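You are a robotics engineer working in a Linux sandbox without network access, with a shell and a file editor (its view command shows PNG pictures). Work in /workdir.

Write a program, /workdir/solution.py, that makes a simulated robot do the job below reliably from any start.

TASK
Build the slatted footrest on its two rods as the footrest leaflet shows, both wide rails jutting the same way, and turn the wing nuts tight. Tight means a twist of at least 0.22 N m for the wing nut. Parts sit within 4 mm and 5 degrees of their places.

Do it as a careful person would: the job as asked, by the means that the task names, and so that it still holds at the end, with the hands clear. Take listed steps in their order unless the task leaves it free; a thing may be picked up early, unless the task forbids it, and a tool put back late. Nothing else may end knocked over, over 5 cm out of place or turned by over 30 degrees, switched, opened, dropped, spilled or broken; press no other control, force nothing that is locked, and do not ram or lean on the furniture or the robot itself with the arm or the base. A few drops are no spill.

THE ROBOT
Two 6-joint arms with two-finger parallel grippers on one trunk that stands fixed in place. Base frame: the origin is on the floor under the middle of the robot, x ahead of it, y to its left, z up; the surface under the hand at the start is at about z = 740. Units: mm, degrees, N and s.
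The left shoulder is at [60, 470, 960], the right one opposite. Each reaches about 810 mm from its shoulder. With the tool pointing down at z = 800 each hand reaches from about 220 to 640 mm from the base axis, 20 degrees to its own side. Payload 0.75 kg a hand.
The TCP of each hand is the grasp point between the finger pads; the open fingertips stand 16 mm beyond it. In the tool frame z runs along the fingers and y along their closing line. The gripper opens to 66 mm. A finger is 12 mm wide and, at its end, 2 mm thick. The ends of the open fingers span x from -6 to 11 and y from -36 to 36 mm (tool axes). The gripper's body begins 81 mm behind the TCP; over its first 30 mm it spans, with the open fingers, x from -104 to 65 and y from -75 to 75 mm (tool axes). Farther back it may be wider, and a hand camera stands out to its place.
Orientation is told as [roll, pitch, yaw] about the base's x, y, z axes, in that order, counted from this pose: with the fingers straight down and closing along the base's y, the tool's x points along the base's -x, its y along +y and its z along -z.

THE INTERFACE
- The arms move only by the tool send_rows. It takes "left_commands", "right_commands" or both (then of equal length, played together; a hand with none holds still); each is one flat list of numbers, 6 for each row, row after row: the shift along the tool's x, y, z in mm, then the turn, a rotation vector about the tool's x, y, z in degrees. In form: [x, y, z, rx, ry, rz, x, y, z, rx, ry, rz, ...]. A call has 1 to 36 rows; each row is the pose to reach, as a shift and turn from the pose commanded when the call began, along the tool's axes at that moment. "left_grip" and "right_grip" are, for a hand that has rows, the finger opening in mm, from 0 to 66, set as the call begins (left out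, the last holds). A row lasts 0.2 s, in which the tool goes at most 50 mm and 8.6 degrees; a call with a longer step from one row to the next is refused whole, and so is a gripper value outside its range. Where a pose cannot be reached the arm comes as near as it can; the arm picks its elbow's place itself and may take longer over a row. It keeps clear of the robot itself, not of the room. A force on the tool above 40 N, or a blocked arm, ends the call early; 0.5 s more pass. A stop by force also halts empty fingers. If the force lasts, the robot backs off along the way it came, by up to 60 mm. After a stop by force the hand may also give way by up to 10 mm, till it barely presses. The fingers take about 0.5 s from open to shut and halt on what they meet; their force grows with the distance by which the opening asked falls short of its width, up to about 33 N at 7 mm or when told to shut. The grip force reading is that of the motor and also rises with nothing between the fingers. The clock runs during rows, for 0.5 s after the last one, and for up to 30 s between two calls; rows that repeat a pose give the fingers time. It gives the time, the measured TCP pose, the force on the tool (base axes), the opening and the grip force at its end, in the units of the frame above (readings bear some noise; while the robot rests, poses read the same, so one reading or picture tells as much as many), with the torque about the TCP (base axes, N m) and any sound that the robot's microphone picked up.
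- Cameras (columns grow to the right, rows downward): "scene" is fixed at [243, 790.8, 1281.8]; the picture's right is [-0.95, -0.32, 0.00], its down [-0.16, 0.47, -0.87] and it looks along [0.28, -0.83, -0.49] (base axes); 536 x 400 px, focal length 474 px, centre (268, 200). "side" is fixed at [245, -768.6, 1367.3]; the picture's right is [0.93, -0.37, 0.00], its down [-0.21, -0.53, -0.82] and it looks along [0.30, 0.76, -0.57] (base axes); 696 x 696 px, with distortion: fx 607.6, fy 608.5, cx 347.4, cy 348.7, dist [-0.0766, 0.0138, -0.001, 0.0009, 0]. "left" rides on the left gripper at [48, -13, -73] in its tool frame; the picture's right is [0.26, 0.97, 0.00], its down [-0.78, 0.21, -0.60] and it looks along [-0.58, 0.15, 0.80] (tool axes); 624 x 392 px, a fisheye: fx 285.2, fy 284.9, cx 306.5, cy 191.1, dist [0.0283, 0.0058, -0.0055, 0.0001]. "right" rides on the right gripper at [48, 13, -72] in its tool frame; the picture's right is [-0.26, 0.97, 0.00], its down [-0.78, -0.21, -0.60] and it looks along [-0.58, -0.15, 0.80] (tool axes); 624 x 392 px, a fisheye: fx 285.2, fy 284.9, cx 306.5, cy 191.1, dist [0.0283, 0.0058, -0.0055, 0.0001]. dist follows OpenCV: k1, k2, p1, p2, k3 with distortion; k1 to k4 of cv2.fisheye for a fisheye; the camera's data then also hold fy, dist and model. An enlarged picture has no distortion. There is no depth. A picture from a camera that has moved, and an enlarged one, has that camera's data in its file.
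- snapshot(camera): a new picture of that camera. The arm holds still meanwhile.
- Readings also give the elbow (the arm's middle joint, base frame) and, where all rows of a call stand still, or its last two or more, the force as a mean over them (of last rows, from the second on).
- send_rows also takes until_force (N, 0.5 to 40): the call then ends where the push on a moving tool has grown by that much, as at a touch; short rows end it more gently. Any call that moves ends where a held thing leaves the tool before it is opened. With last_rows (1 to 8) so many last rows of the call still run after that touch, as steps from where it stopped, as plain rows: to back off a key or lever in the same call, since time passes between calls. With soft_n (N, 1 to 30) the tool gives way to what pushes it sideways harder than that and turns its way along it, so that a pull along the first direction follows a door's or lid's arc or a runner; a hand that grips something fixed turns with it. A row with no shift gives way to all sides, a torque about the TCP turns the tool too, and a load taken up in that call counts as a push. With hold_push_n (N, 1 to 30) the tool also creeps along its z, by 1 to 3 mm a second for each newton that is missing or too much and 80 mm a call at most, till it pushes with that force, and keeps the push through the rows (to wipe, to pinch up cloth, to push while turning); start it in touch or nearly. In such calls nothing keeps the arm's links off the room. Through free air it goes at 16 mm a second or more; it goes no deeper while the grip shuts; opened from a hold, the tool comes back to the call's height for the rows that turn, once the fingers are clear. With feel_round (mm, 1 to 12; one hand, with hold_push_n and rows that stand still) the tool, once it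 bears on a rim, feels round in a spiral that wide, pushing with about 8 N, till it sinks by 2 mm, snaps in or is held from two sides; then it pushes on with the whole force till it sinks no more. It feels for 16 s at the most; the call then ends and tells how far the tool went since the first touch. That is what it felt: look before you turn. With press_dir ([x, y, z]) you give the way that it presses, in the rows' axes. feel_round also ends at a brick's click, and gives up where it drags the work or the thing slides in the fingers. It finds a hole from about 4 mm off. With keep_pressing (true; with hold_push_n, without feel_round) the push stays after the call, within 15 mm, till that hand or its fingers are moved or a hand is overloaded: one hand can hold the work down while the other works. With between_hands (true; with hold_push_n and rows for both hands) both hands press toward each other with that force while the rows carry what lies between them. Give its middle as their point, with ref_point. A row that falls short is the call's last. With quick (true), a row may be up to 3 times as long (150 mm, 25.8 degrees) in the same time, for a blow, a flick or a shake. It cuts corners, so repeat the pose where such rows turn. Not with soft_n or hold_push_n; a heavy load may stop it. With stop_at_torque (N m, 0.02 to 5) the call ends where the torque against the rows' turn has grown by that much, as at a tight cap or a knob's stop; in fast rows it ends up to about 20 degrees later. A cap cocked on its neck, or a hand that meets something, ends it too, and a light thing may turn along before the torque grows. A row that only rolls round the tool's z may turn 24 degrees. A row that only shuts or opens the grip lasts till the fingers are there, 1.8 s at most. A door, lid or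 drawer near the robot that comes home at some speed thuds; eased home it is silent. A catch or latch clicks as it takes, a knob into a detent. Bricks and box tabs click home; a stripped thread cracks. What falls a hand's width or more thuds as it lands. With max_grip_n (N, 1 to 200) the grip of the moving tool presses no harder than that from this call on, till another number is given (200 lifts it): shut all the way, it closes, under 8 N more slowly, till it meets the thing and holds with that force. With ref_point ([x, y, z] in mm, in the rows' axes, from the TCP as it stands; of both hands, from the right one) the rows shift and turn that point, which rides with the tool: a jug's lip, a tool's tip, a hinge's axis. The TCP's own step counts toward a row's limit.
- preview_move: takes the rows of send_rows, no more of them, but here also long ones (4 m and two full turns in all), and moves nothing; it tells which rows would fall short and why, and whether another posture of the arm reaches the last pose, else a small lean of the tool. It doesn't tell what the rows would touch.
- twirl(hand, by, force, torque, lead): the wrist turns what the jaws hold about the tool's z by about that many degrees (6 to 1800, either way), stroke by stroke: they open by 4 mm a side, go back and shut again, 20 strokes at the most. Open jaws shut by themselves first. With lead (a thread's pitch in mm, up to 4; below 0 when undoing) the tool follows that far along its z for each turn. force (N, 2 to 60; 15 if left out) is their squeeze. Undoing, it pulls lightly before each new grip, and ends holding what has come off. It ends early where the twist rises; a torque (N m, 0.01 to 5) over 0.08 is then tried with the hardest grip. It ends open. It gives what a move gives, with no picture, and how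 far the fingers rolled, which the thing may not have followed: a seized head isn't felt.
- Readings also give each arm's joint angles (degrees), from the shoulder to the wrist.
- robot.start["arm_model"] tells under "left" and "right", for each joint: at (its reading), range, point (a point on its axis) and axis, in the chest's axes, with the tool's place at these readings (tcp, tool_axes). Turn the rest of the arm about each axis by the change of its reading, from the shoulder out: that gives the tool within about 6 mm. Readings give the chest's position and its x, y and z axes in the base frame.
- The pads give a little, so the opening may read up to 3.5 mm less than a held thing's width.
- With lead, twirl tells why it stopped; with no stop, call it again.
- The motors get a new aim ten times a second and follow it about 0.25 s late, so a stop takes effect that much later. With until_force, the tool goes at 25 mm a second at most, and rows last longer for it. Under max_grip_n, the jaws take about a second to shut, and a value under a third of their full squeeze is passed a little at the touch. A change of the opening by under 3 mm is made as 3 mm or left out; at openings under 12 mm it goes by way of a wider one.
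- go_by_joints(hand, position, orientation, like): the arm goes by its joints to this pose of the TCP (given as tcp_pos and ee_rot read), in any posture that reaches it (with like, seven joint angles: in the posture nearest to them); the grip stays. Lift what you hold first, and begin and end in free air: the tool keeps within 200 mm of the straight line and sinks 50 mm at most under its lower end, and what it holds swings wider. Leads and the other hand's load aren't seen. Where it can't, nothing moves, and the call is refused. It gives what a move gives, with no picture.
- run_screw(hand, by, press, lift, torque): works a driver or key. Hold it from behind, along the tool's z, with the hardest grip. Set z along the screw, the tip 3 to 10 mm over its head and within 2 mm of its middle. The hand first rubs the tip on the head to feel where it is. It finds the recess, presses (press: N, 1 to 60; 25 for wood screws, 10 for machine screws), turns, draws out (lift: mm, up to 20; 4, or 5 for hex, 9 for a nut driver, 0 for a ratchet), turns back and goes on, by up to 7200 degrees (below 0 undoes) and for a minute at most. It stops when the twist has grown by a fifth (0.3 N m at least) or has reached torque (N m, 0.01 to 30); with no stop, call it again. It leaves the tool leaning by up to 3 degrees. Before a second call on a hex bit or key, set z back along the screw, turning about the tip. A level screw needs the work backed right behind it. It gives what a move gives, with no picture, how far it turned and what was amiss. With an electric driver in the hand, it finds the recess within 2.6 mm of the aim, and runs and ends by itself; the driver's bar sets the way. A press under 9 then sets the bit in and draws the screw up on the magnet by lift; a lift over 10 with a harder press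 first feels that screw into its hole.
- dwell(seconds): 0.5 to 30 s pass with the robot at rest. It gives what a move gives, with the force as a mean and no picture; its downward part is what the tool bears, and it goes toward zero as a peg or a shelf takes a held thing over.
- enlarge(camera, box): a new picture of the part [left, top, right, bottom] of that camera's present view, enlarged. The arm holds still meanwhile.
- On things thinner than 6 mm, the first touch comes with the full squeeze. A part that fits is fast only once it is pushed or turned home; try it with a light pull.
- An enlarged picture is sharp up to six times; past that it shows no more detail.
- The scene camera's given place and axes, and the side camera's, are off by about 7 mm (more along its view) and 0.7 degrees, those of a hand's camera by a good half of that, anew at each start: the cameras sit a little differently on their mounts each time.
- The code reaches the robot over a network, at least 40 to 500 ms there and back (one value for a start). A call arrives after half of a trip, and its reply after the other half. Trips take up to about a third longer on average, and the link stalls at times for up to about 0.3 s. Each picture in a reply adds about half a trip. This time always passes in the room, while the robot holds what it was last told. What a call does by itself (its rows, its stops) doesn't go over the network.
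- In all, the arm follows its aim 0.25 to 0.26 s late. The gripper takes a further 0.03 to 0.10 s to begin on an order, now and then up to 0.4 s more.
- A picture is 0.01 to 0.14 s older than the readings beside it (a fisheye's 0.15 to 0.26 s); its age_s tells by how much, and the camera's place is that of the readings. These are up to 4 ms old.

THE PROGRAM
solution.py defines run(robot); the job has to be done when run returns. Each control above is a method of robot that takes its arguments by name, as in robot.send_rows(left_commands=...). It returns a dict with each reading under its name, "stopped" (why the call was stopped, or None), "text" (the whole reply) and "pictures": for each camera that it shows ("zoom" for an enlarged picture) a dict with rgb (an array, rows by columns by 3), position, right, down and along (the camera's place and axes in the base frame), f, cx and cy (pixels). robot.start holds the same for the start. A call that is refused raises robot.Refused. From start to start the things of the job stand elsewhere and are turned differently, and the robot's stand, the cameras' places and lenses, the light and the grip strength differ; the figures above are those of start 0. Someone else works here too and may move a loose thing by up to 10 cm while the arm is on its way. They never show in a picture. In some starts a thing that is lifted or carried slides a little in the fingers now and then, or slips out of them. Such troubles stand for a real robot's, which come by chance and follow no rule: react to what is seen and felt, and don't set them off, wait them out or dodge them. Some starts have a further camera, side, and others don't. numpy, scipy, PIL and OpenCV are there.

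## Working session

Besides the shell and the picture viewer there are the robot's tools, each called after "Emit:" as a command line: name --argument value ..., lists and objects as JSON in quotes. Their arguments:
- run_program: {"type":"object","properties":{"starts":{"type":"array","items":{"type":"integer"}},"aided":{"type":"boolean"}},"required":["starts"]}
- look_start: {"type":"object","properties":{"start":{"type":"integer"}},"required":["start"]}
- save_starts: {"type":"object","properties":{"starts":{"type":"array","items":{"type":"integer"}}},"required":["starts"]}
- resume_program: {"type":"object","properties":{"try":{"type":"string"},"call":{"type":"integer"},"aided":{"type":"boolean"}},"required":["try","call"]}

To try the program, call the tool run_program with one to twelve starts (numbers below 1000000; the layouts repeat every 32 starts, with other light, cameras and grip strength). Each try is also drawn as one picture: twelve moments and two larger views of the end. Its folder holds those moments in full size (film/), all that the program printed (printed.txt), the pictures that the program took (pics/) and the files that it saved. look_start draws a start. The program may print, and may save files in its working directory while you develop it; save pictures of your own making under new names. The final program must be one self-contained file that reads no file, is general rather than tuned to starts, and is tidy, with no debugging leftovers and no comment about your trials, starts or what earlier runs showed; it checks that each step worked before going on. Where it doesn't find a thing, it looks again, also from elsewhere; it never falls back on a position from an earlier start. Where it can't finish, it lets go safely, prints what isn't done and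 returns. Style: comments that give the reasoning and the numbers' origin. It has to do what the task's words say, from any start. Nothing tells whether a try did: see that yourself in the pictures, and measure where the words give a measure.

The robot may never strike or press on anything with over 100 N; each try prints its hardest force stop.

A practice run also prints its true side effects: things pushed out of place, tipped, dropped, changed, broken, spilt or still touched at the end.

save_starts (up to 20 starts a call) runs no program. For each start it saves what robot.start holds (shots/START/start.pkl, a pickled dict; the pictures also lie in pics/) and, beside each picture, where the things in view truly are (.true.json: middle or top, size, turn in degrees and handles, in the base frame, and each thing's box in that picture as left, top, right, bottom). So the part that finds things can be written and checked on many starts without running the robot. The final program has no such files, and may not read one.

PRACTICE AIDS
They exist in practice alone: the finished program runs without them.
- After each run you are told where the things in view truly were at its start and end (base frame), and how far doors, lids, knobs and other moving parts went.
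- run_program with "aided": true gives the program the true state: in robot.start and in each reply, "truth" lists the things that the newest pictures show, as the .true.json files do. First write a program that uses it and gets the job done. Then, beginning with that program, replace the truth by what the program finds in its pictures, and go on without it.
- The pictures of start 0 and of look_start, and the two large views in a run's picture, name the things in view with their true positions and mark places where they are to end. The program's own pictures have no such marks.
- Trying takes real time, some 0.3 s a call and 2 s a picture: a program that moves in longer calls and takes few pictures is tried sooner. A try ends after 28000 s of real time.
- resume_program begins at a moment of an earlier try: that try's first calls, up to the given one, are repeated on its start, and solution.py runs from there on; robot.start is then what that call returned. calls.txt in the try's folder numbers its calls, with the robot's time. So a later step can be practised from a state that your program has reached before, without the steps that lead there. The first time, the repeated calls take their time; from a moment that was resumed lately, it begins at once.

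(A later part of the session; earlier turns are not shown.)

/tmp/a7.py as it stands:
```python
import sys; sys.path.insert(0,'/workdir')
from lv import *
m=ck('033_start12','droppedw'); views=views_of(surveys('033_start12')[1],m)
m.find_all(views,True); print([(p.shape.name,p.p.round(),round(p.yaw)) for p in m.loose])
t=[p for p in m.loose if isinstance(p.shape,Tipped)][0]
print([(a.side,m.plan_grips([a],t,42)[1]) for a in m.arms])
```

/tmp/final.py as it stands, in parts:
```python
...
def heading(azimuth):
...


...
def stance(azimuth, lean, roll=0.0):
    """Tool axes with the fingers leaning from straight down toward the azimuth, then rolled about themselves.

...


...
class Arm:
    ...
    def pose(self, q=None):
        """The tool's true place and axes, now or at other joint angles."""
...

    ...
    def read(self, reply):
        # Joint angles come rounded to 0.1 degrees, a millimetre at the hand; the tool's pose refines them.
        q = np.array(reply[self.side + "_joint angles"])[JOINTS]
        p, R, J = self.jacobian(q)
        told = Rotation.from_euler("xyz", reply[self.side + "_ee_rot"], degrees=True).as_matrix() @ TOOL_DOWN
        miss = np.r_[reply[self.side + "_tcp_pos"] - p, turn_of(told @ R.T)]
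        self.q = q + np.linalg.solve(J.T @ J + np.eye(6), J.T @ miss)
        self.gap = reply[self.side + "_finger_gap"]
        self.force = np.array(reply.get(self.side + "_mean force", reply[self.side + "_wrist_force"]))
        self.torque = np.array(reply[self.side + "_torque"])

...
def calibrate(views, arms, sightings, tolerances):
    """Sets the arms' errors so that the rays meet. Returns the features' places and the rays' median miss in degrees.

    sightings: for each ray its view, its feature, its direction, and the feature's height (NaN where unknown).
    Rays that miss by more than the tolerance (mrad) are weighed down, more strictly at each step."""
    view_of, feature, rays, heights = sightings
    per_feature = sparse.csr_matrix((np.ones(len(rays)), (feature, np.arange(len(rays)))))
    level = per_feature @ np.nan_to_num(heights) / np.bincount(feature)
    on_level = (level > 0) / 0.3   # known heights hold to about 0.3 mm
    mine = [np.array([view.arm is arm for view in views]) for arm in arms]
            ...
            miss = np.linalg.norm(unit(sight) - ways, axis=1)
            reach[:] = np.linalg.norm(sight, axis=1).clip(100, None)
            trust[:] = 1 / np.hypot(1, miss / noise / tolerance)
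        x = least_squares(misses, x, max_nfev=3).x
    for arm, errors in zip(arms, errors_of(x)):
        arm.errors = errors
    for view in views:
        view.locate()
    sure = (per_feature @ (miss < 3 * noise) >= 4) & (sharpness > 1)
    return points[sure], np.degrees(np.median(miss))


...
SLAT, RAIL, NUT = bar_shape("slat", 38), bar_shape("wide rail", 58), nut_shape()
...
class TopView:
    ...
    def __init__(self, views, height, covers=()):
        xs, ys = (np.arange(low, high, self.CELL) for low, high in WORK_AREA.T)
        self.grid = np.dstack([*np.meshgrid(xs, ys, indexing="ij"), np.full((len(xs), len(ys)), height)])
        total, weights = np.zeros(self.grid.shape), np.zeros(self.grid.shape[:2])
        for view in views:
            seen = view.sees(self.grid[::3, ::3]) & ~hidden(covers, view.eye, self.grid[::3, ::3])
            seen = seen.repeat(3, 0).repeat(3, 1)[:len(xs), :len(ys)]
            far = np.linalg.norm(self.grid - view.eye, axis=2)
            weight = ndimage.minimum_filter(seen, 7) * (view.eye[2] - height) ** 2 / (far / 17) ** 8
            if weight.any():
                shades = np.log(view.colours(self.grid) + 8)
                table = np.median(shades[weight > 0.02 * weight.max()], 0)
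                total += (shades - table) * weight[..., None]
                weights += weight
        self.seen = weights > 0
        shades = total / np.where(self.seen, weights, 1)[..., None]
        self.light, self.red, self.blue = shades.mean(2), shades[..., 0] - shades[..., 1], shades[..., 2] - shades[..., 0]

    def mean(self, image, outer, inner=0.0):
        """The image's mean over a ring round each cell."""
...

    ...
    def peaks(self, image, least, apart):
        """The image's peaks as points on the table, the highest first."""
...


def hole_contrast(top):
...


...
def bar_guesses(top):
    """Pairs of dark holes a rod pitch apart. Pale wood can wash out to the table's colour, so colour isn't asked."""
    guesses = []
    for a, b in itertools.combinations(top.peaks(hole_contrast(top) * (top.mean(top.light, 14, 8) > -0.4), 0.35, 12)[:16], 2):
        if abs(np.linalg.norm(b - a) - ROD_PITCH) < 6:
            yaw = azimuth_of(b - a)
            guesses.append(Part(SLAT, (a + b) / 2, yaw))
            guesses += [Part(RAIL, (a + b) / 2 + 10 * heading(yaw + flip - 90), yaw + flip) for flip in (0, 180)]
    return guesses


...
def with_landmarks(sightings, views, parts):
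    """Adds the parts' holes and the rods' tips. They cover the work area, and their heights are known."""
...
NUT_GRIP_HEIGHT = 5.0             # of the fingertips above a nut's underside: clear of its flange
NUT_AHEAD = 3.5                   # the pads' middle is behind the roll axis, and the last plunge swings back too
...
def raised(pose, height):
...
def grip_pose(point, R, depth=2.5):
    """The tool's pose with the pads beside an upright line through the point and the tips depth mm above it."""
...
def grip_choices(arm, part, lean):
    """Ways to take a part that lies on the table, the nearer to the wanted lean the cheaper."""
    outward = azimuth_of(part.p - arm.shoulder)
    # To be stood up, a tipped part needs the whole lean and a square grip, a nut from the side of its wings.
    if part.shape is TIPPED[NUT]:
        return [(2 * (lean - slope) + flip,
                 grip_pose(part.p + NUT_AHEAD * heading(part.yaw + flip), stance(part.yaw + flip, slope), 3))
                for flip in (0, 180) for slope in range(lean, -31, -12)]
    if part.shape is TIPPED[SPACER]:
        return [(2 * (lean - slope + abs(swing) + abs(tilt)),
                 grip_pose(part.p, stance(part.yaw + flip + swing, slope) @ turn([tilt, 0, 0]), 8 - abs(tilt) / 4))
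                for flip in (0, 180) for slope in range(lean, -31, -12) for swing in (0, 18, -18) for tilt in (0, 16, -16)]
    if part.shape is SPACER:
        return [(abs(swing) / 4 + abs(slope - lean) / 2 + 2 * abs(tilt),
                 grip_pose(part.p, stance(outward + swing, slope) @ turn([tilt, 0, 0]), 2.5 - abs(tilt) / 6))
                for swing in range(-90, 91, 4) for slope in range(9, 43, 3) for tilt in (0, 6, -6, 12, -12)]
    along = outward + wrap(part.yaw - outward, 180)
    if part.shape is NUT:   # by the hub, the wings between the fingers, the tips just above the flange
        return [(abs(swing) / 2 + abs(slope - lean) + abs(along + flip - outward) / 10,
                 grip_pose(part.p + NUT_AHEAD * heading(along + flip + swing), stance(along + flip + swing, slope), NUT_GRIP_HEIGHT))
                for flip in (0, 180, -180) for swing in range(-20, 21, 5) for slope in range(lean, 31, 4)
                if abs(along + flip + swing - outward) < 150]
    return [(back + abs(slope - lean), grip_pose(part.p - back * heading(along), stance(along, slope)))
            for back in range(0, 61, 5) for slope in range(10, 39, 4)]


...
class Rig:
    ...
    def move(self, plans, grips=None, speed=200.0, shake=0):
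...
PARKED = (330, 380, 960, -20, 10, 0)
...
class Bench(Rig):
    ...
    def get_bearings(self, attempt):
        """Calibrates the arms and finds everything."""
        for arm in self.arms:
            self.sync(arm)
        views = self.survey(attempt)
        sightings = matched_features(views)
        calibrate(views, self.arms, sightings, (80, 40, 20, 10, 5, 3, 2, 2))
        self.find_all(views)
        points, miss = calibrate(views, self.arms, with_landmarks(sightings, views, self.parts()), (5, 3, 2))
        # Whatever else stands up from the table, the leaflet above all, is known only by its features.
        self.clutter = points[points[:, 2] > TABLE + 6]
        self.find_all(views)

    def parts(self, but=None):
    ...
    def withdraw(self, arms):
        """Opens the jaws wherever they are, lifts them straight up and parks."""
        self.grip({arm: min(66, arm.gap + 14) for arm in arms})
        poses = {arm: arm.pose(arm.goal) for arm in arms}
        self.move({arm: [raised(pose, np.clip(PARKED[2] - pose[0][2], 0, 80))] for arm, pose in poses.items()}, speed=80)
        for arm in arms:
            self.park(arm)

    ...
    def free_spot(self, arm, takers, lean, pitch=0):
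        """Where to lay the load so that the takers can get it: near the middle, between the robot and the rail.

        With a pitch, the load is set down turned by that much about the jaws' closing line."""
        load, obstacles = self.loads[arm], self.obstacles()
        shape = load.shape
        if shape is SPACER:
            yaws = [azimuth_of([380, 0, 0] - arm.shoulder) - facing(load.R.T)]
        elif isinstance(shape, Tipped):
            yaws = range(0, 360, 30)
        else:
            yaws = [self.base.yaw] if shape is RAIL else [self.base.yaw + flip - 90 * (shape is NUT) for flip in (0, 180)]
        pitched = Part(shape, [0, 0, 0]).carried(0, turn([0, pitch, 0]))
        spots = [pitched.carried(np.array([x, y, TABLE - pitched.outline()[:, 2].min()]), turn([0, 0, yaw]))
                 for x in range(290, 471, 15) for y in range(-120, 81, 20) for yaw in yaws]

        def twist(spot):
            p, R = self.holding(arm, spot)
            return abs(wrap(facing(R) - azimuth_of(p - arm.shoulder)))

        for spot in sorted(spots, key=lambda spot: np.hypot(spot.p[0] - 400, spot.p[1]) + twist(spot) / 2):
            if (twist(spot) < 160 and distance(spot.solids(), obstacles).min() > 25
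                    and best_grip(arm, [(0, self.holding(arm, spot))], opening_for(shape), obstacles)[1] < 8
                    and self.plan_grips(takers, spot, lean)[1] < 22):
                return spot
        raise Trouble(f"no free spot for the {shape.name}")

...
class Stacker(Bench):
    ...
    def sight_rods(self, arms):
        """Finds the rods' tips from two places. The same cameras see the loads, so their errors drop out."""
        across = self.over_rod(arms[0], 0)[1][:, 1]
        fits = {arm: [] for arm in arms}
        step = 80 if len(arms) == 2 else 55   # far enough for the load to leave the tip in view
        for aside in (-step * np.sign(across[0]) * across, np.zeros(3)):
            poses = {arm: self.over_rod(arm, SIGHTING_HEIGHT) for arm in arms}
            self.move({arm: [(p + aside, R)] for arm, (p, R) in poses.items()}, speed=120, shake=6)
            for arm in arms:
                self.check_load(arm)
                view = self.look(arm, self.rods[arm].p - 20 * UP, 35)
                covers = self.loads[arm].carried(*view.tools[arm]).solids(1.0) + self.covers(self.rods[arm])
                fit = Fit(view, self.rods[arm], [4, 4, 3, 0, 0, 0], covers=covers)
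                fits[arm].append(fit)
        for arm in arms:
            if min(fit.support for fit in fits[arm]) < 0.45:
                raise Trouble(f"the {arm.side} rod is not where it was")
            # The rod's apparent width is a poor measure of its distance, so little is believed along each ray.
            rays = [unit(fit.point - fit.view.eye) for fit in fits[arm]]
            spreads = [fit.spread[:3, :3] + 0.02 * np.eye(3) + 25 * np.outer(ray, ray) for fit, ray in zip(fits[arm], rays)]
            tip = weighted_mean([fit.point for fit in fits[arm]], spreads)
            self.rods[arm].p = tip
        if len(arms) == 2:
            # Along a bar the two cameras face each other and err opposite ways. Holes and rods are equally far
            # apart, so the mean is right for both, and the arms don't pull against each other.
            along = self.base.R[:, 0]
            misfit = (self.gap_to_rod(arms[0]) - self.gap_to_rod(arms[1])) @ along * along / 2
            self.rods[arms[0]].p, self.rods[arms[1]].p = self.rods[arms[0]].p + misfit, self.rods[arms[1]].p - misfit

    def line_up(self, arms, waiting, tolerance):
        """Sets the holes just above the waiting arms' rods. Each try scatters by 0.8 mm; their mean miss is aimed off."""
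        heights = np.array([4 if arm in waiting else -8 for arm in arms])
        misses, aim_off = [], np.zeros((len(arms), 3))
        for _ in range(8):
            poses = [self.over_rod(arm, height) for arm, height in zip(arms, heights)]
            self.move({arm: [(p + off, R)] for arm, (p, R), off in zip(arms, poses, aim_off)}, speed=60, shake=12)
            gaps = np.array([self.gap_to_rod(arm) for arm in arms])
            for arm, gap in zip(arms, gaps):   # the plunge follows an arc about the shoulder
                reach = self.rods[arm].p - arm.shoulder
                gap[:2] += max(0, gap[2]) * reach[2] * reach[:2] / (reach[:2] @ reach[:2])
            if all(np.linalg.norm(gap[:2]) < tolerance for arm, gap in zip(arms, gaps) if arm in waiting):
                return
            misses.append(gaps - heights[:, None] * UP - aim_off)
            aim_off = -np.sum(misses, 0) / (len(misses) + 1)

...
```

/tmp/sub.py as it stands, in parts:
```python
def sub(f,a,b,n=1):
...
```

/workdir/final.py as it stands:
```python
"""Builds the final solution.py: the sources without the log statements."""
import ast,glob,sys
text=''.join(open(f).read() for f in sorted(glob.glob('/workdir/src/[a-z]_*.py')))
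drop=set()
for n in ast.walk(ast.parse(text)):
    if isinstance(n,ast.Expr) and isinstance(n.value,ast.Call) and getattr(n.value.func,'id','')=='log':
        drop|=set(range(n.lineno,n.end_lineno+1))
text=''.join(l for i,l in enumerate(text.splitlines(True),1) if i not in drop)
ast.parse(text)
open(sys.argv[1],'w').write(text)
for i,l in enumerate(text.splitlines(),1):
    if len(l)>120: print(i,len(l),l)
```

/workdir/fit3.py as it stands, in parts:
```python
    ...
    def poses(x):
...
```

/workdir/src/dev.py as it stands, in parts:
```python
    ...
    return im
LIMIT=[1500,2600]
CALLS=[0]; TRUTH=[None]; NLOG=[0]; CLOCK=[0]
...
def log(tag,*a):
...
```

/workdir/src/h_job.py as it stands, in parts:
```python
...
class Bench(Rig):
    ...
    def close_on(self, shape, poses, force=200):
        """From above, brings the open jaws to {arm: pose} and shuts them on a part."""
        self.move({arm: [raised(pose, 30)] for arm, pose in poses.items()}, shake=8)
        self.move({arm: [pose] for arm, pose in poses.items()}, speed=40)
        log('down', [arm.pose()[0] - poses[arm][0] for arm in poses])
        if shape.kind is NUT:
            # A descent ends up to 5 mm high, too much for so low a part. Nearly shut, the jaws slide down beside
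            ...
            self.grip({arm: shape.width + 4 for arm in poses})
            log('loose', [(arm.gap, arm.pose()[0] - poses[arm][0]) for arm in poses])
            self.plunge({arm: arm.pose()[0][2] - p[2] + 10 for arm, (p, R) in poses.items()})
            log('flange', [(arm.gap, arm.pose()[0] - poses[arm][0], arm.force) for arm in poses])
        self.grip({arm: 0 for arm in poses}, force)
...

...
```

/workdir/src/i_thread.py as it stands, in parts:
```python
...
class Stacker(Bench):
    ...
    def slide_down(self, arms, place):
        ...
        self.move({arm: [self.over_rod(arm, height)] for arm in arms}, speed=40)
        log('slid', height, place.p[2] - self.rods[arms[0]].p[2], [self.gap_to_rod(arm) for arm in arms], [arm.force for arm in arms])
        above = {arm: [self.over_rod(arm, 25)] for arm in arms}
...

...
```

```bash
cd /workdir; cat > /tmp/e4.py <<'E'
exec(open('/tmp/sub.py').read())
sub('e_fit2.py','''        self.light, self.red, self.blue = shades.mean(2), shades[..., 0] - shades[..., 1], shades[..., 2] - shades[..., 0]
''','''        red, green, blue = np.moveaxis(shades, 2, 0)
        self.light, self.red, self.blue = shades.mean(2), red - green, blue - red
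''')
sub('e_fit2.py','''    guesses = []
    for a, b in itertools.combinations(top.peaks(hole_contrast(top) * (top.mean(top.light, 14, 8) > -0.4), 0.35, 12)[:16], 2):
''','''    holes = top.peaks(hole_contrast(top) * (top.mean(top.light, 14, 8) > -0.4), 0.35, 12)[:16]
    guesses = []
    for a, b in itertools.combinations(holes, 2):
''')
sub('f_plan.py','''                for flip in (0, 180) for slope in range(lean, -31, -12) for swing in (0, 18, -18) for tilt in (0, 16, -16)]
''','''                for flip in (0, 180) for slope in range(lean, -31, -12)
                for swing in (0, 18, -18) for tilt in (0, 16, -16)]
''')
sub('f_plan.py','''                 grip_pose(part.p + NUT_AHEAD * heading(along + flip + swing), stance(along + flip + swing, slope), NUT_GRIP_HEIGHT))
''','''                 grip_pose(part.p + NUT_AHEAD * heading(along + flip + swing), stance(along + flip + swing, slope),
                           NUT_GRIP_HEIGHT))
''')
sub('h_job.py','''        self.move({arm: [raised(pose, np.clip(PARKED[2] - pose[0][2], 0, 80))] for arm, pose in poses.items()}, speed=80)
''','''        self.move({arm: [raised((p, R), np.clip(PARKED[2] - p[2], 0, 80))] for arm, (p, R) in poses.items()}, speed=80)
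''')
sub('h_job.py','''        else:
            yaws = [self.base.yaw] if shape is RAIL else [self.base.yaw + flip - 90 * (shape is NUT) for flip in (0, 180)]
''','''        elif shape is RAIL:
            yaws = [self.base.yaw]
        else:   # a slat along the base rail, a nut with its wings across it
            yaws = [self.base.yaw + flip - 90 * (shape is NUT) for flip in (0, 180)]
''')
sub('i_thread.py','''            spreads = [fit.spread[:3, :3] + 0.02 * np.eye(3) + 25 * np.outer(ray, ray) for fit, ray in zip(fits[arm], rays)]
''','''            spreads = [fit.spread[:3, :3] + 0.02 * np.eye(3) + 25 * np.outer(ray, ray)
                       for fit, ray in zip(fits[arm], rays)]
''')
sub('i_thread.py','''        """Sets the holes just above the waiting arms' rods. Each try scatters by 0.8 mm; their mean miss is aimed off."""
''','''        """Sets the holes just above the waiting arms' rods.

        Friction scatters each setting by 0.8 mm, so it is repeated, aiming off by the mean miss so far."""
''')
sub('b_arm.py','''        self.force = np.array(reply.get(self.side + "_mean force", reply[self.side + "_wrist_force"]))
''','')
sub('h_job.py',", arm.force) for arm in poses])",") for arm in poses])")
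sub('i_thread.py',", [arm.force for arm in arms])",")")
sub('h_job.py','''        points, miss = calibrate(views, self.arms, with_landmarks(sightings, views, self.parts()), (5, 3, 2))
        log('calibrated', miss, len(points))
''','''        points = calibrate(views, self.arms, with_landmarks(sightings, views, self.parts()), (5, 3, 2))
        log('calibrated', len(points))
''')
sub('c_view.py','''    sure = (per_feature @ (miss < 3 * noise) >= 4) & (sharpness > 1)
    return points[sure], np.degrees(np.median(miss))
''','''    return points[(per_feature @ (miss < 3 * noise) >= 4) & (sharpness > 1)]
''')
sub('c_view.py','''Returns the features' places and the rays' median miss in degrees.''','''Returns the places of the features that are sure.''')
E
python3 /tmp/e4.py; python3 final.py /tmp/final.py; sed -i 's/LIMIT=\[1500,2600\]/LIMIT=[2000,3200]/' src/dev.py; ./mk.sh < /tmp/full.py; cd /tmp; python3 /tmp/a7.py
```

```text
[('spacer', array([603., 326., 740.]), 0), ('spacer', array([642., 245., 740.]), 0), ('spacer', array([632., 131., 740.]), 0), ('spacer', array([498., 351., 740.]), 0), ('spacer', array([539., 263., 740.]), 0), ('spacer', array([725., 350., 740.]), 0), ('slat', array([ 595., -183.,  740.]), 1), ('slat', array([ 575., -247.,  740.]), 3), ('wide rail', array([ 452., -325.,  739.]), 4), ('wing nut', array([439., 250., 740.]), 145), ('tipped wing nut', array([383., -24., 740.]), 59)]
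[('left', 96.0), ('right', np.float64(26.7801772003345))]
```

Emit:
run_program --starts '[114,115,116,117,118,119,120,121,122,123,124,125]'

```text
start 114: the program ran to its end; ended at 1818 s after 1027 calls; force stops 0; side effects: none; picture: runs/039_start114/film.png
truly, at the start (base frame, mm): round spacer middle [456.0, 187.0, 750.0], turned 57.0 degrees; round spacer middle [540.0, 311.0, 750.0], turned 80.0 degrees; footrest slat middle [686.0, -184.0, 750.0], turned 177.0 degrees; round spacer middle [664.0, 148.0, 750.0], turned 78.0 degrees; round spacer middle [596.0, 240.0, 750.0], turned 100.0 degrees; footrest slat middle [580.0, -262.0, 750.0], turned -180.0 degrees; round spacer middle [601.0, 317.0, 750.0], turned 87.0 degrees; round spacer middle [684.0, 323.0, 750.0], turned 90.0 degrees; wide beech rail middle [597.0, -358.0, 750.0], turned 177.0 degrees; wing nut middle [374.0, 216.0, 752.0], turned 82.0 degrees; wing nut middle [435.0, 333.0, 752.0], turned 80.0 degrees; rail with two rods middle [557.0, 30.0, 817.0], turned -90.0 degrees; locking peg middle [469.0, 526.0, 760.0], turned 90.0 degrees; peg rest middle [472.0, 550.0, 750.0], turned -90.0 degrees; locking peg middle [469.0, 575.0, 760.0], turned 90.0 degrees
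truly, at the end (base frame, mm): round spacer middle [547.0, -79.0, 770.0], turned 15.0 degrees; round spacer middle [546.0, -79.0, 810.0], turned 37.0 degrees; footrest slat middle [547.0, 32.0, 830.0], turned -90.0 degrees; round spacer middle [547.0, 140.0, 810.0], turned 78.0 degrees; round spacer middle [547.0, 142.0, 770.0], turned 80.0 degrees; footrest slat middle [547.0, 32.0, 790.0], turned -90.0 degrees; round spacer middle [547.0, 141.0, 850.0], turned 77.0 degrees; round spacer middle [546.0, -79.0, 850.0], turned 38.0 degrees; wide beech rail middle [556.0, 31.0, 870.0], turned -90.0 degrees; wing nut middle [548.0, 141.0, 892.0], turned 111.0 degrees; wing nut middle [546.0, -79.0, 892.0], turned -175.0 degrees; locking peg middle [469.0, 526.0, 760.0], turned 90.0 degrees; peg rest middle [472.0, 550.0, 750.0], turned -90.0 degrees; locking peg middle [469.0, 575.0, 760.0], turned 90.0 degrees; tote side middle [541.0, 580.0, 788.0], turned -90.0 degrees; tote side middle [593.0, 580.0, 788.0], turned -90.0 degrees
DONE

start 115: the program ran to its end; ended at 1090 s after 746 calls; force stops 0; side effects: none; picture: runs/039_start115/film.png
truly, at the start (base frame, mm): round spacer middle [479.0, 233.0, 750.0], turned 57.0 degrees; round spacer middle [459.0, 334.0, 750.0], turned 121.0 degrees; footrest slat middle [579.0, -171.0, 750.0], turned 178.0 degrees; round spacer middle [688.0, 139.0, 750.0], turned 117.0 degrees; round spacer middle [594.0, 305.0, 750.0], turned 120.0 degrees; footrest slat middle [505.0, -239.0, 750.0], turned -178.0 degrees; round spacer middle [603.0, 234.0, 750.0], turned 65.0 degrees; round spacer middle [559.0, 372.0, 750.0], turned 103.0 degrees; wide beech rail middle [623.0, -334.0, 750.0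], turned 175.0 degrees; wing nut middle [382.0, 207.0, 752.0], turned 122.0 degrees; wing nut middle [378.0, 298.0, 752.0], turned 85.0 degrees; rail with two rods middle [557.0, 30.0, 817.0], turned -90.0 degrees; locking peg middle [469.0, 526.0, 760.0], turned 90.0 degrees
truly, at the end (base frame, mm): round spacer middle [548.0, 140.0, 770.0], turned 55.0 degrees; round spacer middle [547.0, -79.0, 810.0], turned 73.0 degrees; footrest slat middle [579.0, -171.0, 750.0], turned 178.0 degrees; round spacer middle [548.0, -80.0, 770.0], turned 80.0 degrees; round spacer middle [548.0, 139.0, 810.0], turned 107.0 degrees; footrest slat middle [548.0, 29.0, 790.0], turned -90.0 degrees; round spacer middle [324.0, -14.0, 750.0], turned 16.0 degrees; round spacer middle [559.0, 372.0, 750.0], turned 103.0 degrees; wide beech rail middle [623.0, -334.0, 750.0], turned 175.0 degrees; wing nut middle [382.0, 207.0, 752.0], turned 122.0 degrees; wing nut middle [378.0, 298.0, 752.0], turned 85.0 degrees; locking peg middle [469.0, 526.0, 760.0], turned 90.0 degrees; peg rest middle [472.0, 550.0, 750.0], turned -90.0 degrees; locking peg middle [469.0, 574.0, 760.0], turned 90.0 degrees; tote side middle [541.0, 580.0, 788.0], turned -90.0 degrees; tote side middle [593.0, 580.0, 788.0], turned -90.0 degrees
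Not done from 6 a slat on both rods

start 116: the program ran to its end; ended at 2081 s after 1379 calls; force stops 1, the hardest at 47 N; side effects: none; picture: runs/039_start116/film.png
truly, at the start (base frame, mm): round spacer middle [468.0, 177.0, 750.0], turned 108.0 degrees; round spacer middle [401.0, 304.0, 750.0], turned 70.0 degrees; footrest slat middle [582.0, -185.0, 750.0], turned 180.0 degrees; round spacer middle [523.0, 251.0, 750.0], turned 122.0 degrees; round spacer middle [593.0, 360.0, 750.0], turned 90.0 degrees; footrest slat middle [566.0, -240.0, 750.0], turned 180.0 degrees; round spacer middle [662.0, 198.0, 750.0], turned 119.0 degrees; round spacer middle [690.0, 278.0, 750.0], turned 68.0 degrees; wide beech rail middle [493.0, -339.0, 750.0], turned 171.0 degrees; wing nut middle [417.0, 170.0, 752.0], turned 94.0 degrees; wing nut middle [478.0, 323.0, 752.0], turned 111.0 degrees; locking peg middle [469.0, 574.0, 760.0], turned 90.0 degrees; rail with two rods middle [557.0, 30.0, 817.0], turned -90.0 degrees; locking peg middle [469.0, 526.0, 760.0], turned 90.0 degrees; tote side middle [541.0, 580.0, 788.0], turned -90.0 degrees; peg rest middle [472.0, 550.0, 750.0], turned -90.0 degrees
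truly, at the end (base frame, mm): round spacer middle [548.0, 139.0, 770.0], turned 81.0 degrees; round spacer middle [547.0, 139.0, 850.0], turned 81.0 degrees; footrest slat middle [547.0, 30.0, 830.0], turned -90.0 degrees; round spacer middle [548.0, -80.0, 770.0], turned 79.0 degrees; round spacer middle [547.0, -81.0, 850.0], turned 47.0 degrees; footrest slat middle [548.0, 29.0, 790.0], turned -90.0 degrees; round spacer middle [547.0, 140.0, 810.0], turned 104.0 degrees; round spacer middle [547.0, -81.0, 810.0], turned 16.0 degrees; wide beech rail middle [557.0, 29.0, 870.0], turned -90.0 degrees; wing nut middle [548.0, 140.0, 892.0], turned 114.0 degrees; wing nut middle [548.0, -80.0, 892.0], turned -172.0 degrees; locking peg middle [469.0, 526.0, 760.0], turned 90.0 degrees; locking peg middle [469.0, 574.0, 760.0], turned 90.0 degrees; peg rest middle [472.0, 550.0, 750.0], turned -90.0 degrees; tote side middle [541.0, 580.0, 788.0], turned -90.0 degrees; short board stand middle [567.0, 580.0, 758.0], turned 0.0 degrees
DONE

start 117: the program ran to its end; ended at 1851 s after 1107 calls; force stops 0; side effects: none; picture: runs/039_start117/film.png
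truly, at the start (base frame, mm): round spacer middle [488.0, 142.0, 750.0], turned 114.0 degrees; round spacer middle [440.0, 214.0, 750.0], turned 107.0 degrees; footrest slat middle [535.0, -194.0, 750.0], turned 178.0 degrees; round spacer middle [606.0, 234.0, 750.0], turned 75.0 degrees; round spacer middle [553.0, 316.0, 750.0], turned 110.0 degrees; footrest slat middle [534.0, -279.0, 750.0], turned -178.0 degrees; round spacer middle [681.0, 232.0, 750.0], turned 79.0 degrees; round spacer middle [623.0, 348.0, 750.0], turned 120.0 degrees; wide beech rail middle [611.0, -355.0, 750.0], turned -179.0 degrees; wing nut middle [385.0, 135.0, 752.0], turned 143.0 degrees; wing nut middle [342.0, 248.0, 752.0], turned 134.0 degrees; rail with two rods middle [557.0, 30.0, 817.0], turned -90.0 degrees
truly, at the end (base frame, mm): round spacer middle [547.0, 141.0, 770.0], turned 124.0 degrees; round spacer middle [547.0, 142.0, 810.0], turned 105.0 degrees; footrest slat middle [547.0, 31.0, 790.0], turned -90.0 degrees; round spacer middle [546.0, -79.0, 770.0], turned 29.0 degrees; round spacer middle [547.0, 140.0, 850.0], turned 94.0 degrees; footrest slat middle [547.0, 31.0, 830.0], turned -90.0 degrees; round spacer middle [546.0, -79.0, 810.0], turned 29.0 degrees; round spacer middle [545.0, -78.0, 850.0], turned 60.0 degrees; wide beech rail middle [556.0, 31.0, 870.0], turned -90.0 degrees; wing nut middle [548.0, 141.0, 892.0], turned -63.0 degrees; wing nut middle [546.0, -79.0, 892.0], turned 30.0 degrees; locking peg middle [469.0, 526.0, 760.0], turned 90.0 degrees; peg rest middle [472.0, 550.0, 750.0], turned -90.0 degrees; locking peg middle [469.0, 575.0, 760.0], turned 90.0 degrees; tote side middle [541.0, 580.0, 788.0], turned -90.0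 degrees; tote side middle [593.0, 580.0, 788.0], turned -90.0 degrees
DONE

start 118: the program ran to its end; ended at 1753 s after 1078 calls; force stops 0; side effects: none; picture: runs/039_start118/film.png
truly, at the start (base frame, mm): round spacer middle [535.0, 242.0, 750.0], turned 81.0 degrees; round spacer middle [493.0, 350.0, 750.0], turned 130.0 degrees; footrest slat middle [563.0, -196.0, 750.0], turned 179.0 degrees; round spacer middle [685.0, 175.0, 750.0], turned 78.0 degrees; round spacer middle [615.0, 289.0, 750.0], turned 99.0 degrees; footrest slat middle [533.0, -277.0, 750.0], turned -177.0 degrees; round spacer middle [686.0, 236.0, 750.0], turned 118.0 degrees; round spacer middle [709.0, 337.0, 750.0], turned 116.0 degrees; wide beech rail middle [519.0, -355.0, 750.0], turned 180.0 degrees; wing nut middle [445.0, 132.0, 752.0], turned 76.0 degrees; wing nut middle [453.0, 208.0, 752.0], turned 138.0 degrees; locking peg middle [469.0, 574.0, 760.0], turned 90.0 degrees; locking peg middle [469.0, 526.0, 760.0], turned 90.0 degrees; tote side middle [541.0, 580.0, 788.0], turned -90.0 degrees; peg rest middle [472.0, 550.0, 750.0], turned -90.0 degrees; tote side middle [593.0, 580.0, 788.0], turned -90.0 degrees
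truly, at the end (base frame, mm): round spacer middle [548.0, 141.0, 770.0], turned 81.0 degrees; round spacer middle [546.0, -79.0, 850.0], turned 89.0 degrees; footrest slat middle [548.0, 31.0, 790.0], turned -90.0 degrees; round spacer middle [547.0, 141.0, 810.0], turned 79.0 degrees; round spacer middle [546.0, -79.0, 810.0], turned 45.0 degrees; footrest slat middle [547.0, 31.0, 830.0], turned -90.0 degrees; round spacer middle [547.0, -78.0, 770.0], turned 86.0 degrees; round spacer middle [547.0, 141.0, 850.0], turned 96.0 degrees; wide beech rail middle [556.0, 31.0, 870.0], turned -90.0 degrees; wing nut middle [547.0, -79.0, 892.0], turned 10.0 degrees; wing nut middle [548.0, 141.0, 892.0], turned 110.0 degrees; locking peg middle [469.0, 526.0, 760.0], turned 90.0 degrees; peg rest middle [472.0, 550.0, 750.0], turned -90.0 degrees; locking peg middle [469.0, 574.0, 760.0], turned 90.0 degrees; tote side middle [541.0, 580.0, 788.0], turned -90.0 degrees; tote side middle [593.0, 580.0, 788.0], turned -90.0 degrees
DONE

start 119: the program ran to its end; ended at 1565 s after 1043 calls; force stops 0; side effects: none; picture: runs/039_start119/film.png
truly, at the start (base frame, mm): round spacer middle [474.0, 214.0, 750.0], turned 116.0 degrees; round spacer middle [528.0, 362.0, 750.0], turned 99.0 degrees; footrest slat middle [524.0, -184.0, 750.0], turned 175.0 degrees; round spacer middle [592.0, 252.0, 750.0], turned 103.0 degrees; round spacer middle [620.0, 330.0, 750.0], turned 94.0 degrees; footrest slat middle [582.0, -253.0, 750.0], turned 180.0 degrees; round spacer middle [662.0, 211.0, 750.0], turned 78.0 degrees; round spacer middle [681.0, 347.0, 750.0], turned 92.0 degrees; wide beech rail middle [582.0, -336.0, 750.0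], turned -173.0 degrees; wing nut middle [404.0, 185.0, 752.0], turned 89.0 degrees; wing nut middle [342.0, 211.0, 752.0], turned 131.0 degrees; locking peg middle [469.0, 574.0, 760.0], turned 90.0 degrees; locking peg middle [469.0, 526.0, 760.0], turned 90.0 degrees; peg rest middle [472.0, 550.0, 750.0], turned -90.0 degrees; tote side middle [541.0, 580.0, 788.0], turned -90.0 degrees; tote side middle [593.0, 580.0, 788.0], turned -90.0 degrees
truly, at the end (base frame, mm): round spacer middle [548.0, 140.0, 770.0], turned 123.0 degrees; round spacer middle [546.0, -79.0, 850.0], turned 43.0 degrees; footrest slat middle [548.0, 31.0, 790.0], turned -90.0 degrees; round spacer middle [546.0, -78.0, 770.0], turned 61.0 degrees; round spacer middle [546.0, -78.0, 810.0], turned 41.0 degrees; footrest slat middle [547.0, 30.0, 830.0], turned -91.0 degrees; round spacer middle [548.0, 140.0, 810.0], turned 66.0 degrees; round spacer middle [548.0, 141.0, 850.0], turned 76.0 degrees; wide beech rail middle [557.0, 31.0, 870.0], turned -90.0 degrees; wing nut middle [548.0, 141.0, 892.0], turned 101.0 degrees; wing nut middle [546.0, -79.0, 892.0], turned 177.0 degrees; locking peg middle [469.0, 526.0, 760.0], turned 90.0 degrees; locking peg middle [469.0, 574.0, 760.0], turned 90.0 degrees; peg rest middle [472.0, 550.0, 750.0], turned -90.0 degrees; tote side middle [541.0, 580.0, 788.0], turned -90.0 degrees; tote side middle [593.0, 580.0, 788.0], turned -90.0 degrees
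DONE

start 120: the program ran to its end; ended at 1784 s after 1017 calls; force stops 0; side effects: none; picture: runs/039_start120/film.png
truly, at the start (base frame, mm): round spacer middle [454.0, 128.0, 750.0], turned 58.0 degrees; round spacer middle [444.0, 340.0, 750.0], turned 88.0 degrees; footrest slat middle [568.0, -176.0, 750.0], turned -173.0 degrees; round spacer middle [506.0, 279.0, 750.0], turned 73.0 degrees; round spacer middle [579.0, 291.0, 750.0], turned 127.0 degrees; footrest slat middle [505.0, -270.0, 750.0], turned 173.0 degrees; round spacer middle [637.0, 125.0, 750.0], turned 102.0 degrees; round spacer middle [746.0, 308.0, 750.0], turned 73.0 degrees; wide beech rail middle [588.0, -358.0, 750.0], turned 179.0 degrees; wing nut middle [467.0, 218.0, 752.0], turned 101.0 degrees; wing nut middle [359.0, 278.0, 752.0], turned 99.0 degrees; rail with two rods middle [557.0, 30.0, 817.0], turned -90.0 degrees; locking peg middle [469.0, 526.0, 760.0], turned 90.0 degrees
truly, at the end (base frame, mm): round spacer middle [547.0, -78.0, 770.0], turned 42.0 degrees; round spacer middle [547.0, -79.0, 850.0], turned 62.0 degrees; footrest slat middle [547.0, 32.0, 790.0], turned -90.0 degrees; round spacer middle [547.0, 141.0, 810.0], turned 61.0 degrees; round spacer middle [547.0, -79.0, 810.0], turned 85.0 degrees; footrest slat middle [547.0, 31.0, 830.0], turned -90.0 degrees; round spacer middle [547.0, 140.0, 770.0], turned 101.0 degrees; round spacer middle [547.0, 140.0, 850.0], turned 54.0 degrees; wide beech rail middle [557.0, 31.0, 870.0], turned -90.0 degrees; wing nut middle [548.0, 141.0, 892.0], turned 91.0 degrees; wing nut middle [548.0, -79.0, 892.0], turned -11.0 degrees; locking peg middle [469.0, 526.0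, 760.0], turned 90.0 degrees; peg rest middle [472.0, 550.0, 750.0], turned -90.0 degrees; locking peg middle [469.0, 574.0, 760.0], turned 90.0 degrees; tote side middle [541.0, 580.0, 788.0], turned -90.0 degrees; tote side middle [593.0, 580.0, 788.0], turned -90.0 degrees
DONE

start 121: the program ran to its end; ended at 1629 s after 1070 calls; force stops 0; side effects: none; picture: runs/039_start121/film.png
truly, at the start (base frame, mm): round spacer middle [438.0, 228.0, 750.0], turned 92.0 degrees; round spacer middle [537.0, 247.0, 750.0], turned 100.0 degrees; footrest slat middle [557.0, -175.0, 750.0], turned -178.0 degrees; round spacer middle [711.0, 161.0, 750.0], turned 99.0 degrees; round spacer middle [649.0, 191.0, 750.0], turned 85.0 degrees; footrest slat middle [587.0, -241.0, 750.0], turned 177.0 degrees; round spacer middle [590.0, 309.0, 750.0], turned 95.0 degrees; round spacer middle [709.0, 281.0, 750.0], turned 66.0 degrees; wide beech rail middle [597.0, -340.0, 750.0], turned 170.0 degrees; wing nut middle [340.0, 143.0, 752.0], turned 150.0 degrees; wing nut middle [398.0, 295.0, 752.0], turned 96.0 degrees; rail with two rods middle [557.0, 30.0, 817.0], turned -90.0 degrees; locking peg middle [469.0, 526.0, 760.0], turned 90.0 degrees; peg rest middle [472.0, 550.0, 750.0], turned -90.0 degrees; locking peg middle [469.0, 574.0, 760.0], turned 90.0 degrees; tote side middle [541.0, 580.0, 788.0], turned -90.0 degrees
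truly, at the end (base frame, mm): round spacer middle [547.0, 139.0, 810.0], turned 92.0 degrees; round spacer middle [547.0, -81.0, 770.0], turned 59.0 degrees; footrest slat middle [547.0, 29.0, 830.0], turned -91.0 degrees; round spacer middle [548.0, 139.0, 850.0], turned 91.0 degrees; round spacer middle [547.0, 140.0, 770.0], turned 101.0 degrees; footrest slat middle [548.0, 30.0, 790.0], turned -90.0 degrees; round spacer middle [545.0, -81.0, 850.0], turned 42.0 degrees; round spacer middle [545.0, -80.0, 810.0], turned 15.0 degrees; wide beech rail middle [556.0, 30.0, 870.0], turned -91.0 degrees; wing nut middle [548.0, 139.0, 892.0], turned 110.0 degrees; wing nut middle [546.0, -81.0, 892.0], turned -175.0 degrees; locking peg middle [469.0, 526.0, 760.0], turned 90.0 degrees; peg rest middle [472.0, 550.0, 750.0], turned -90.0 degrees; locking peg middle [469.0, 574.0, 760.0], turned 90.0 degrees; tote side middle [541.0, 580.0, 788.0], turned -90.0 degrees; tote side middle [593.0, 580.0, 788.0], turned -90.0 degrees
DONE

start 122: the program ran to its end; ended at 1902 s after 1127 calls; force stops 0; side effects: none; picture: runs/039_start122/film.png
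truly, at the start (base frame, mm): round spacer middle [414.0, 185.0, 750.0], turned 109.0 degrees; round spacer middle [502.0, 283.0, 750.0], turned 85.0 degrees; footrest slat middle [539.0, -172.0, 750.0], turned 175.0 degrees; round spacer middle [684.0, 113.0, 750.0], turned 58.0 degrees; round spacer middle [528.0, 355.0, 750.0], turned 73.0 degrees; footrest slat middle [653.0, -267.0, 750.0], turned 174.0 degrees; round spacer middle [683.0, 203.0, 750.0], turned 86.0 degrees; round spacer middle [636.0, 296.0, 750.0], turned 119.0 degrees; wide beech rail middle [563.0, -353.0, 750.0], turned 179.0 degrees; wing nut middle [356.0, 193.0, 752.0], turned 103.0 degrees; wing nut middle [474.0, 346.0, 752.0], turned 82.0 degrees; rail with two rods middle [557.0, 30.0, 817.0], turned -90.0 degrees; locking peg middle [469.0, 526.0, 760.0], turned 90.0 degrees; peg rest middle [472.0, 550.0, 750.0], turned -90.0 degrees; locking peg middle [469.0, 574.0, 760.0], turned 90.0 degrees
truly, at the end (base frame, mm): round spacer middle [546.0, -79.0, 810.0], turned 85.0 degrees; round spacer middle [546.0, 140.0, 810.0], turned 78.0 degrees; footrest slat middle [546.0, 31.0, 830.0], turned -90.0 degrees; round spacer middle [546.0, -79.0, 770.0], turned 34.0 degrees; round spacer middle [545.0, -79.0, 850.0], turned 18.0 degrees; footrest slat middle [546.0, 31.0, 790.0], turned -90.0 degrees; round spacer middle [546.0, 141.0, 770.0], turned 78.0 degrees; round spacer middle [546.0, 141.0, 850.0], turned 104.0 degrees; wide beech rail middle [556.0, 31.0, 870.0], turned -90.0 degrees; wing nut middle [547.0, 141.0, 892.0], turned 111.0 degrees; wing nut middle [546.0, -79.0, 892.0], turned 32.0 degrees; locking peg middle [469.0, 526.0, 760.0], turned 90.0 degrees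; peg rest middle [472.0, 550.0, 750.0], turned -90.0 degrees; locking peg middle [469.0, 574.0, 760.0], turned 90.0 degrees; tote side middle [541.0, 580.0, 788.0], turned -90.0 degrees; tote side middle [593.0, 580.0, 788.0], turned -90.0 degrees
DONE

start 123: the program ran to its end; ended at 1682 s after 1055 calls; force stops 0; side effects: none; picture: runs/039_start123/film.png
truly, at the start (base frame, mm): round spacer middle [651.0, 150.0, 750.0], turned 67.0 degrees; round spacer middle [472.0, 306.0, 750.0], turned 95.0 degrees; footrest slat middle [527.0, -182.0, 750.0], turned -175.0 degrees; round spacer middle [532.0, 278.0, 750.0], turned 90.0 degrees; round spacer middle [596.0, 332.0, 750.0], turned 101.0 degrees; footrest slat middle [582.0, -253.0, 750.0], turned 180.0 degrees; round spacer middle [639.0, 253.0, 750.0], turned 76.0 degrees; round spacer middle [676.0, 352.0, 750.0], turned 107.0 degrees; wide beech rail middle [471.0, -344.0, 750.0], turned -174.0 degrees; wing nut middle [423.0, 206.0, 752.0], turned 97.0 degrees; wing nut middle [529.0, 383.0, 752.0], turned 146.0 degrees; rail with two rods middle [557.0, 30.0, 817.0], turned -90.0 degrees; locking peg middle [469.0, 526.0, 760.0], turned 90.0 degrees; peg rest middle [472.0, 550.0, 750.0], turned -90.0 degrees; locking peg middle [469.0, 574.0, 760.0], turned 90.0 degrees; tote side middle [541.0, 580.0, 788.0], turned -90.0 degrees
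truly, at the end (base frame, mm): round spacer middle [547.0, 141.0, 770.0], turned 55.0 degrees; round spacer middle [548.0, -79.0, 810.0], turned 45.0 degrees; footrest slat middle [548.0, 31.0, 830.0], turned -90.0 degrees; round spacer middle [548.0, 141.0, 810.0], turned 80.0 degrees; round spacer middle [548.0, 141.0, 850.0], turned 78.0 degrees; footrest slat middle [547.0, 32.0, 790.0], turned -90.0 degrees; round spacer middle [548.0, -78.0, 770.0], turned 18.0 degrees; round spacer middle [547.0, -78.0, 850.0], turned 43.0 degrees; wide beech rail middle [557.0, 31.0, 870.0], turned -90.0 degrees; wing nut middle [548.0, -79.0, 892.0], turned 14.0 degrees; wing nut middle [548.0, 141.0, 892.0], turned 128.0 degrees; locking peg middle [469.0, 526.0, 760.0], turned 90.0 degrees; peg rest middle [472.0, 550.0, 750.0], turned -90.0 degrees; locking peg middle [469.0, 574.0, 760.0], turned 90.0 degrees; tote side middle [541.0, 580.0, 788.0], turned -90.0 degrees; tote side middle [593.0, 580.0, 788.0], turned -90.0 degrees
DONE

start 124: the program ran to its end; ended at 2108 s after 1377 calls; force stops 0; side effects: none; picture: runs/039_start124/film.png
truly, at the start (base frame, mm): round spacer middle [537.0, 251.0, 750.0], turned 119.0 degrees; round spacer middle [539.0, 317.0, 750.0], turned 72.0 degrees; footrest slat middle [530.0, -178.0, 750.0], turned 177.0 degrees; round spacer middle [672.0, 149.0, 750.0], turned 97.0 degrees; round spacer middle [601.0, 344.0, 750.0], turned 99.0 degrees; footrest slat middle [520.0, -271.0, 750.0], turned -178.0 degrees; round spacer middle [653.0, 206.0, 750.0], turned 78.0 degrees; round spacer middle [620.0, 271.0, 750.0], turned 64.0 degrees; wide beech rail middle [535.0, -352.0, 750.0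], turned 178.0 degrees; wing nut middle [339.0, 155.0, 752.0], turned 80.0 degrees; wing nut middle [365.0, 259.0, 752.0], turned 106.0 degrees; locking peg middle [469.0, 526.0, 760.0], turned 90.0 degrees; peg rest middle [472.0, 550.0, 750.0], turned -90.0 degrees; rail with two rods middle [557.0, 30.0, 817.0], turned -90.0 degrees; tote side middle [541.0, 580.0, 788.0], turned -90.0 degrees; locking peg middle [469.0, 574.0, 760.0], turned 90.0 degrees
truly, at the end (base frame, mm): round spacer middle [547.0, -78.0, 770.0], turned 63.0 degrees; round spacer middle [546.0, -79.0, 810.0], turned 15.0 degrees; footrest slat middle [546.0, 31.0, 830.0], turned -90.0 degrees; round spacer middle [546.0, -79.0, 850.0], turned 38.0 degrees; round spacer middle [547.0, 141.0, 850.0], turned 78.0 degrees; footrest slat middle [546.0, 31.0, 790.0], turned -90.0 degrees; round spacer middle [548.0, 142.0, 770.0], turned 78.0 degrees; round spacer middle [547.0, 140.0, 810.0], turned 33.0 degrees; wide beech rail middle [556.0, 31.0, 870.0], turned -90.0 degrees; wing nut middle [546.0, -79.0, 892.0], turned -25.0 degrees; wing nut middle [548.0, 141.0, 892.0], turned 111.0 degrees; locking peg middle [469.0, 526.0, 760.0], turned 90.0 degrees; peg rest middle [472.0, 550.0, 750.0], turned -90.0 degrees; locking peg middle [469.0, 574.0, 760.0], turned 90.0 degrees; tote side middle [541.0, 580.0, 788.0], turned -90.0 degrees; short board stand middle [567.0, 580.0, 758.0], turned 0.0 degrees
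DONE

start 125: the program ran to its end; ended at 1550 s after 1032 calls; force stops 0; side effects: none; picture: runs/039_start125/film.png
truly, at the start (base frame, mm): round spacer middle [643.0, 165.0, 750.0], turned 77.0 degrees; round spacer middle [521.0, 324.0, 750.0], turned 86.0 degrees; footrest slat middle [572.0, -185.0, 750.0], turned 176.0 degrees; round spacer middle [518.0, 265.0, 750.0], turned 108.0 degrees; round spacer middle [582.0, 305.0, 750.0], turned 110.0 degrees; footrest slat middle [611.0, -267.0, 750.0], turned 176.0 degrees; round spacer middle [640.0, 245.0, 750.0], turned 81.0 degrees; round spacer middle [703.0, 287.0, 750.0], turned 67.0 degrees; wide beech rail middle [577.0, -357.0, 750.0], turned -178.0 degrees; wing nut middle [345.0, 204.0, 752.0], turned 108.0 degrees; wing nut middle [430.0, 268.0, 752.0], turned 78.0 degrees; rail with two rods middle [557.0, 30.0, 817.0], turned -90.0 degrees; locking peg middle [469.0, 526.0, 760.0], turned 90.0 degrees
truly, at the end (base frame, mm): round spacer middle [548.0, 139.0, 770.0], turned 57.0 degrees; round spacer middle [546.0, -80.0, 850.0], turned 45.0 degrees; footrest slat middle [547.0, 30.0, 790.0], turned -90.0 degrees; round spacer middle [548.0, 139.0, 810.0], turned 143.0 degrees; round spacer middle [547.0, 139.0, 850.0], turned 95.0 degrees; footrest slat middle [547.0, 29.0, 830.0], turned -90.0 degrees; round spacer middle [546.0, -81.0, 770.0], turned 40.0 degrees; round spacer middle [545.0, -81.0, 810.0], turned 14.0 degrees; wide beech rail middle [556.0, 29.0, 870.0], turned -90.0 degrees; wing nut middle [548.0, 139.0, 892.0], turned 110.0 degrees; wing nut middle [546.0, -81.0, 892.0], turned -177.0 degrees; locking peg middle [469.0, 526.0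, 760.0], turned 90.0 degrees; peg rest middle [472.0, 550.0, 750.0], turned -90.0 degrees; locking peg middle [469.0, 574.0, 760.0], turned 90.0 degrees; tote side middle [541.0, 580.0, 788.0], turned -90.0 degrees; tote side middle [593.0, 580.0, 788.0], turned -90.0 degrees
DONE
```

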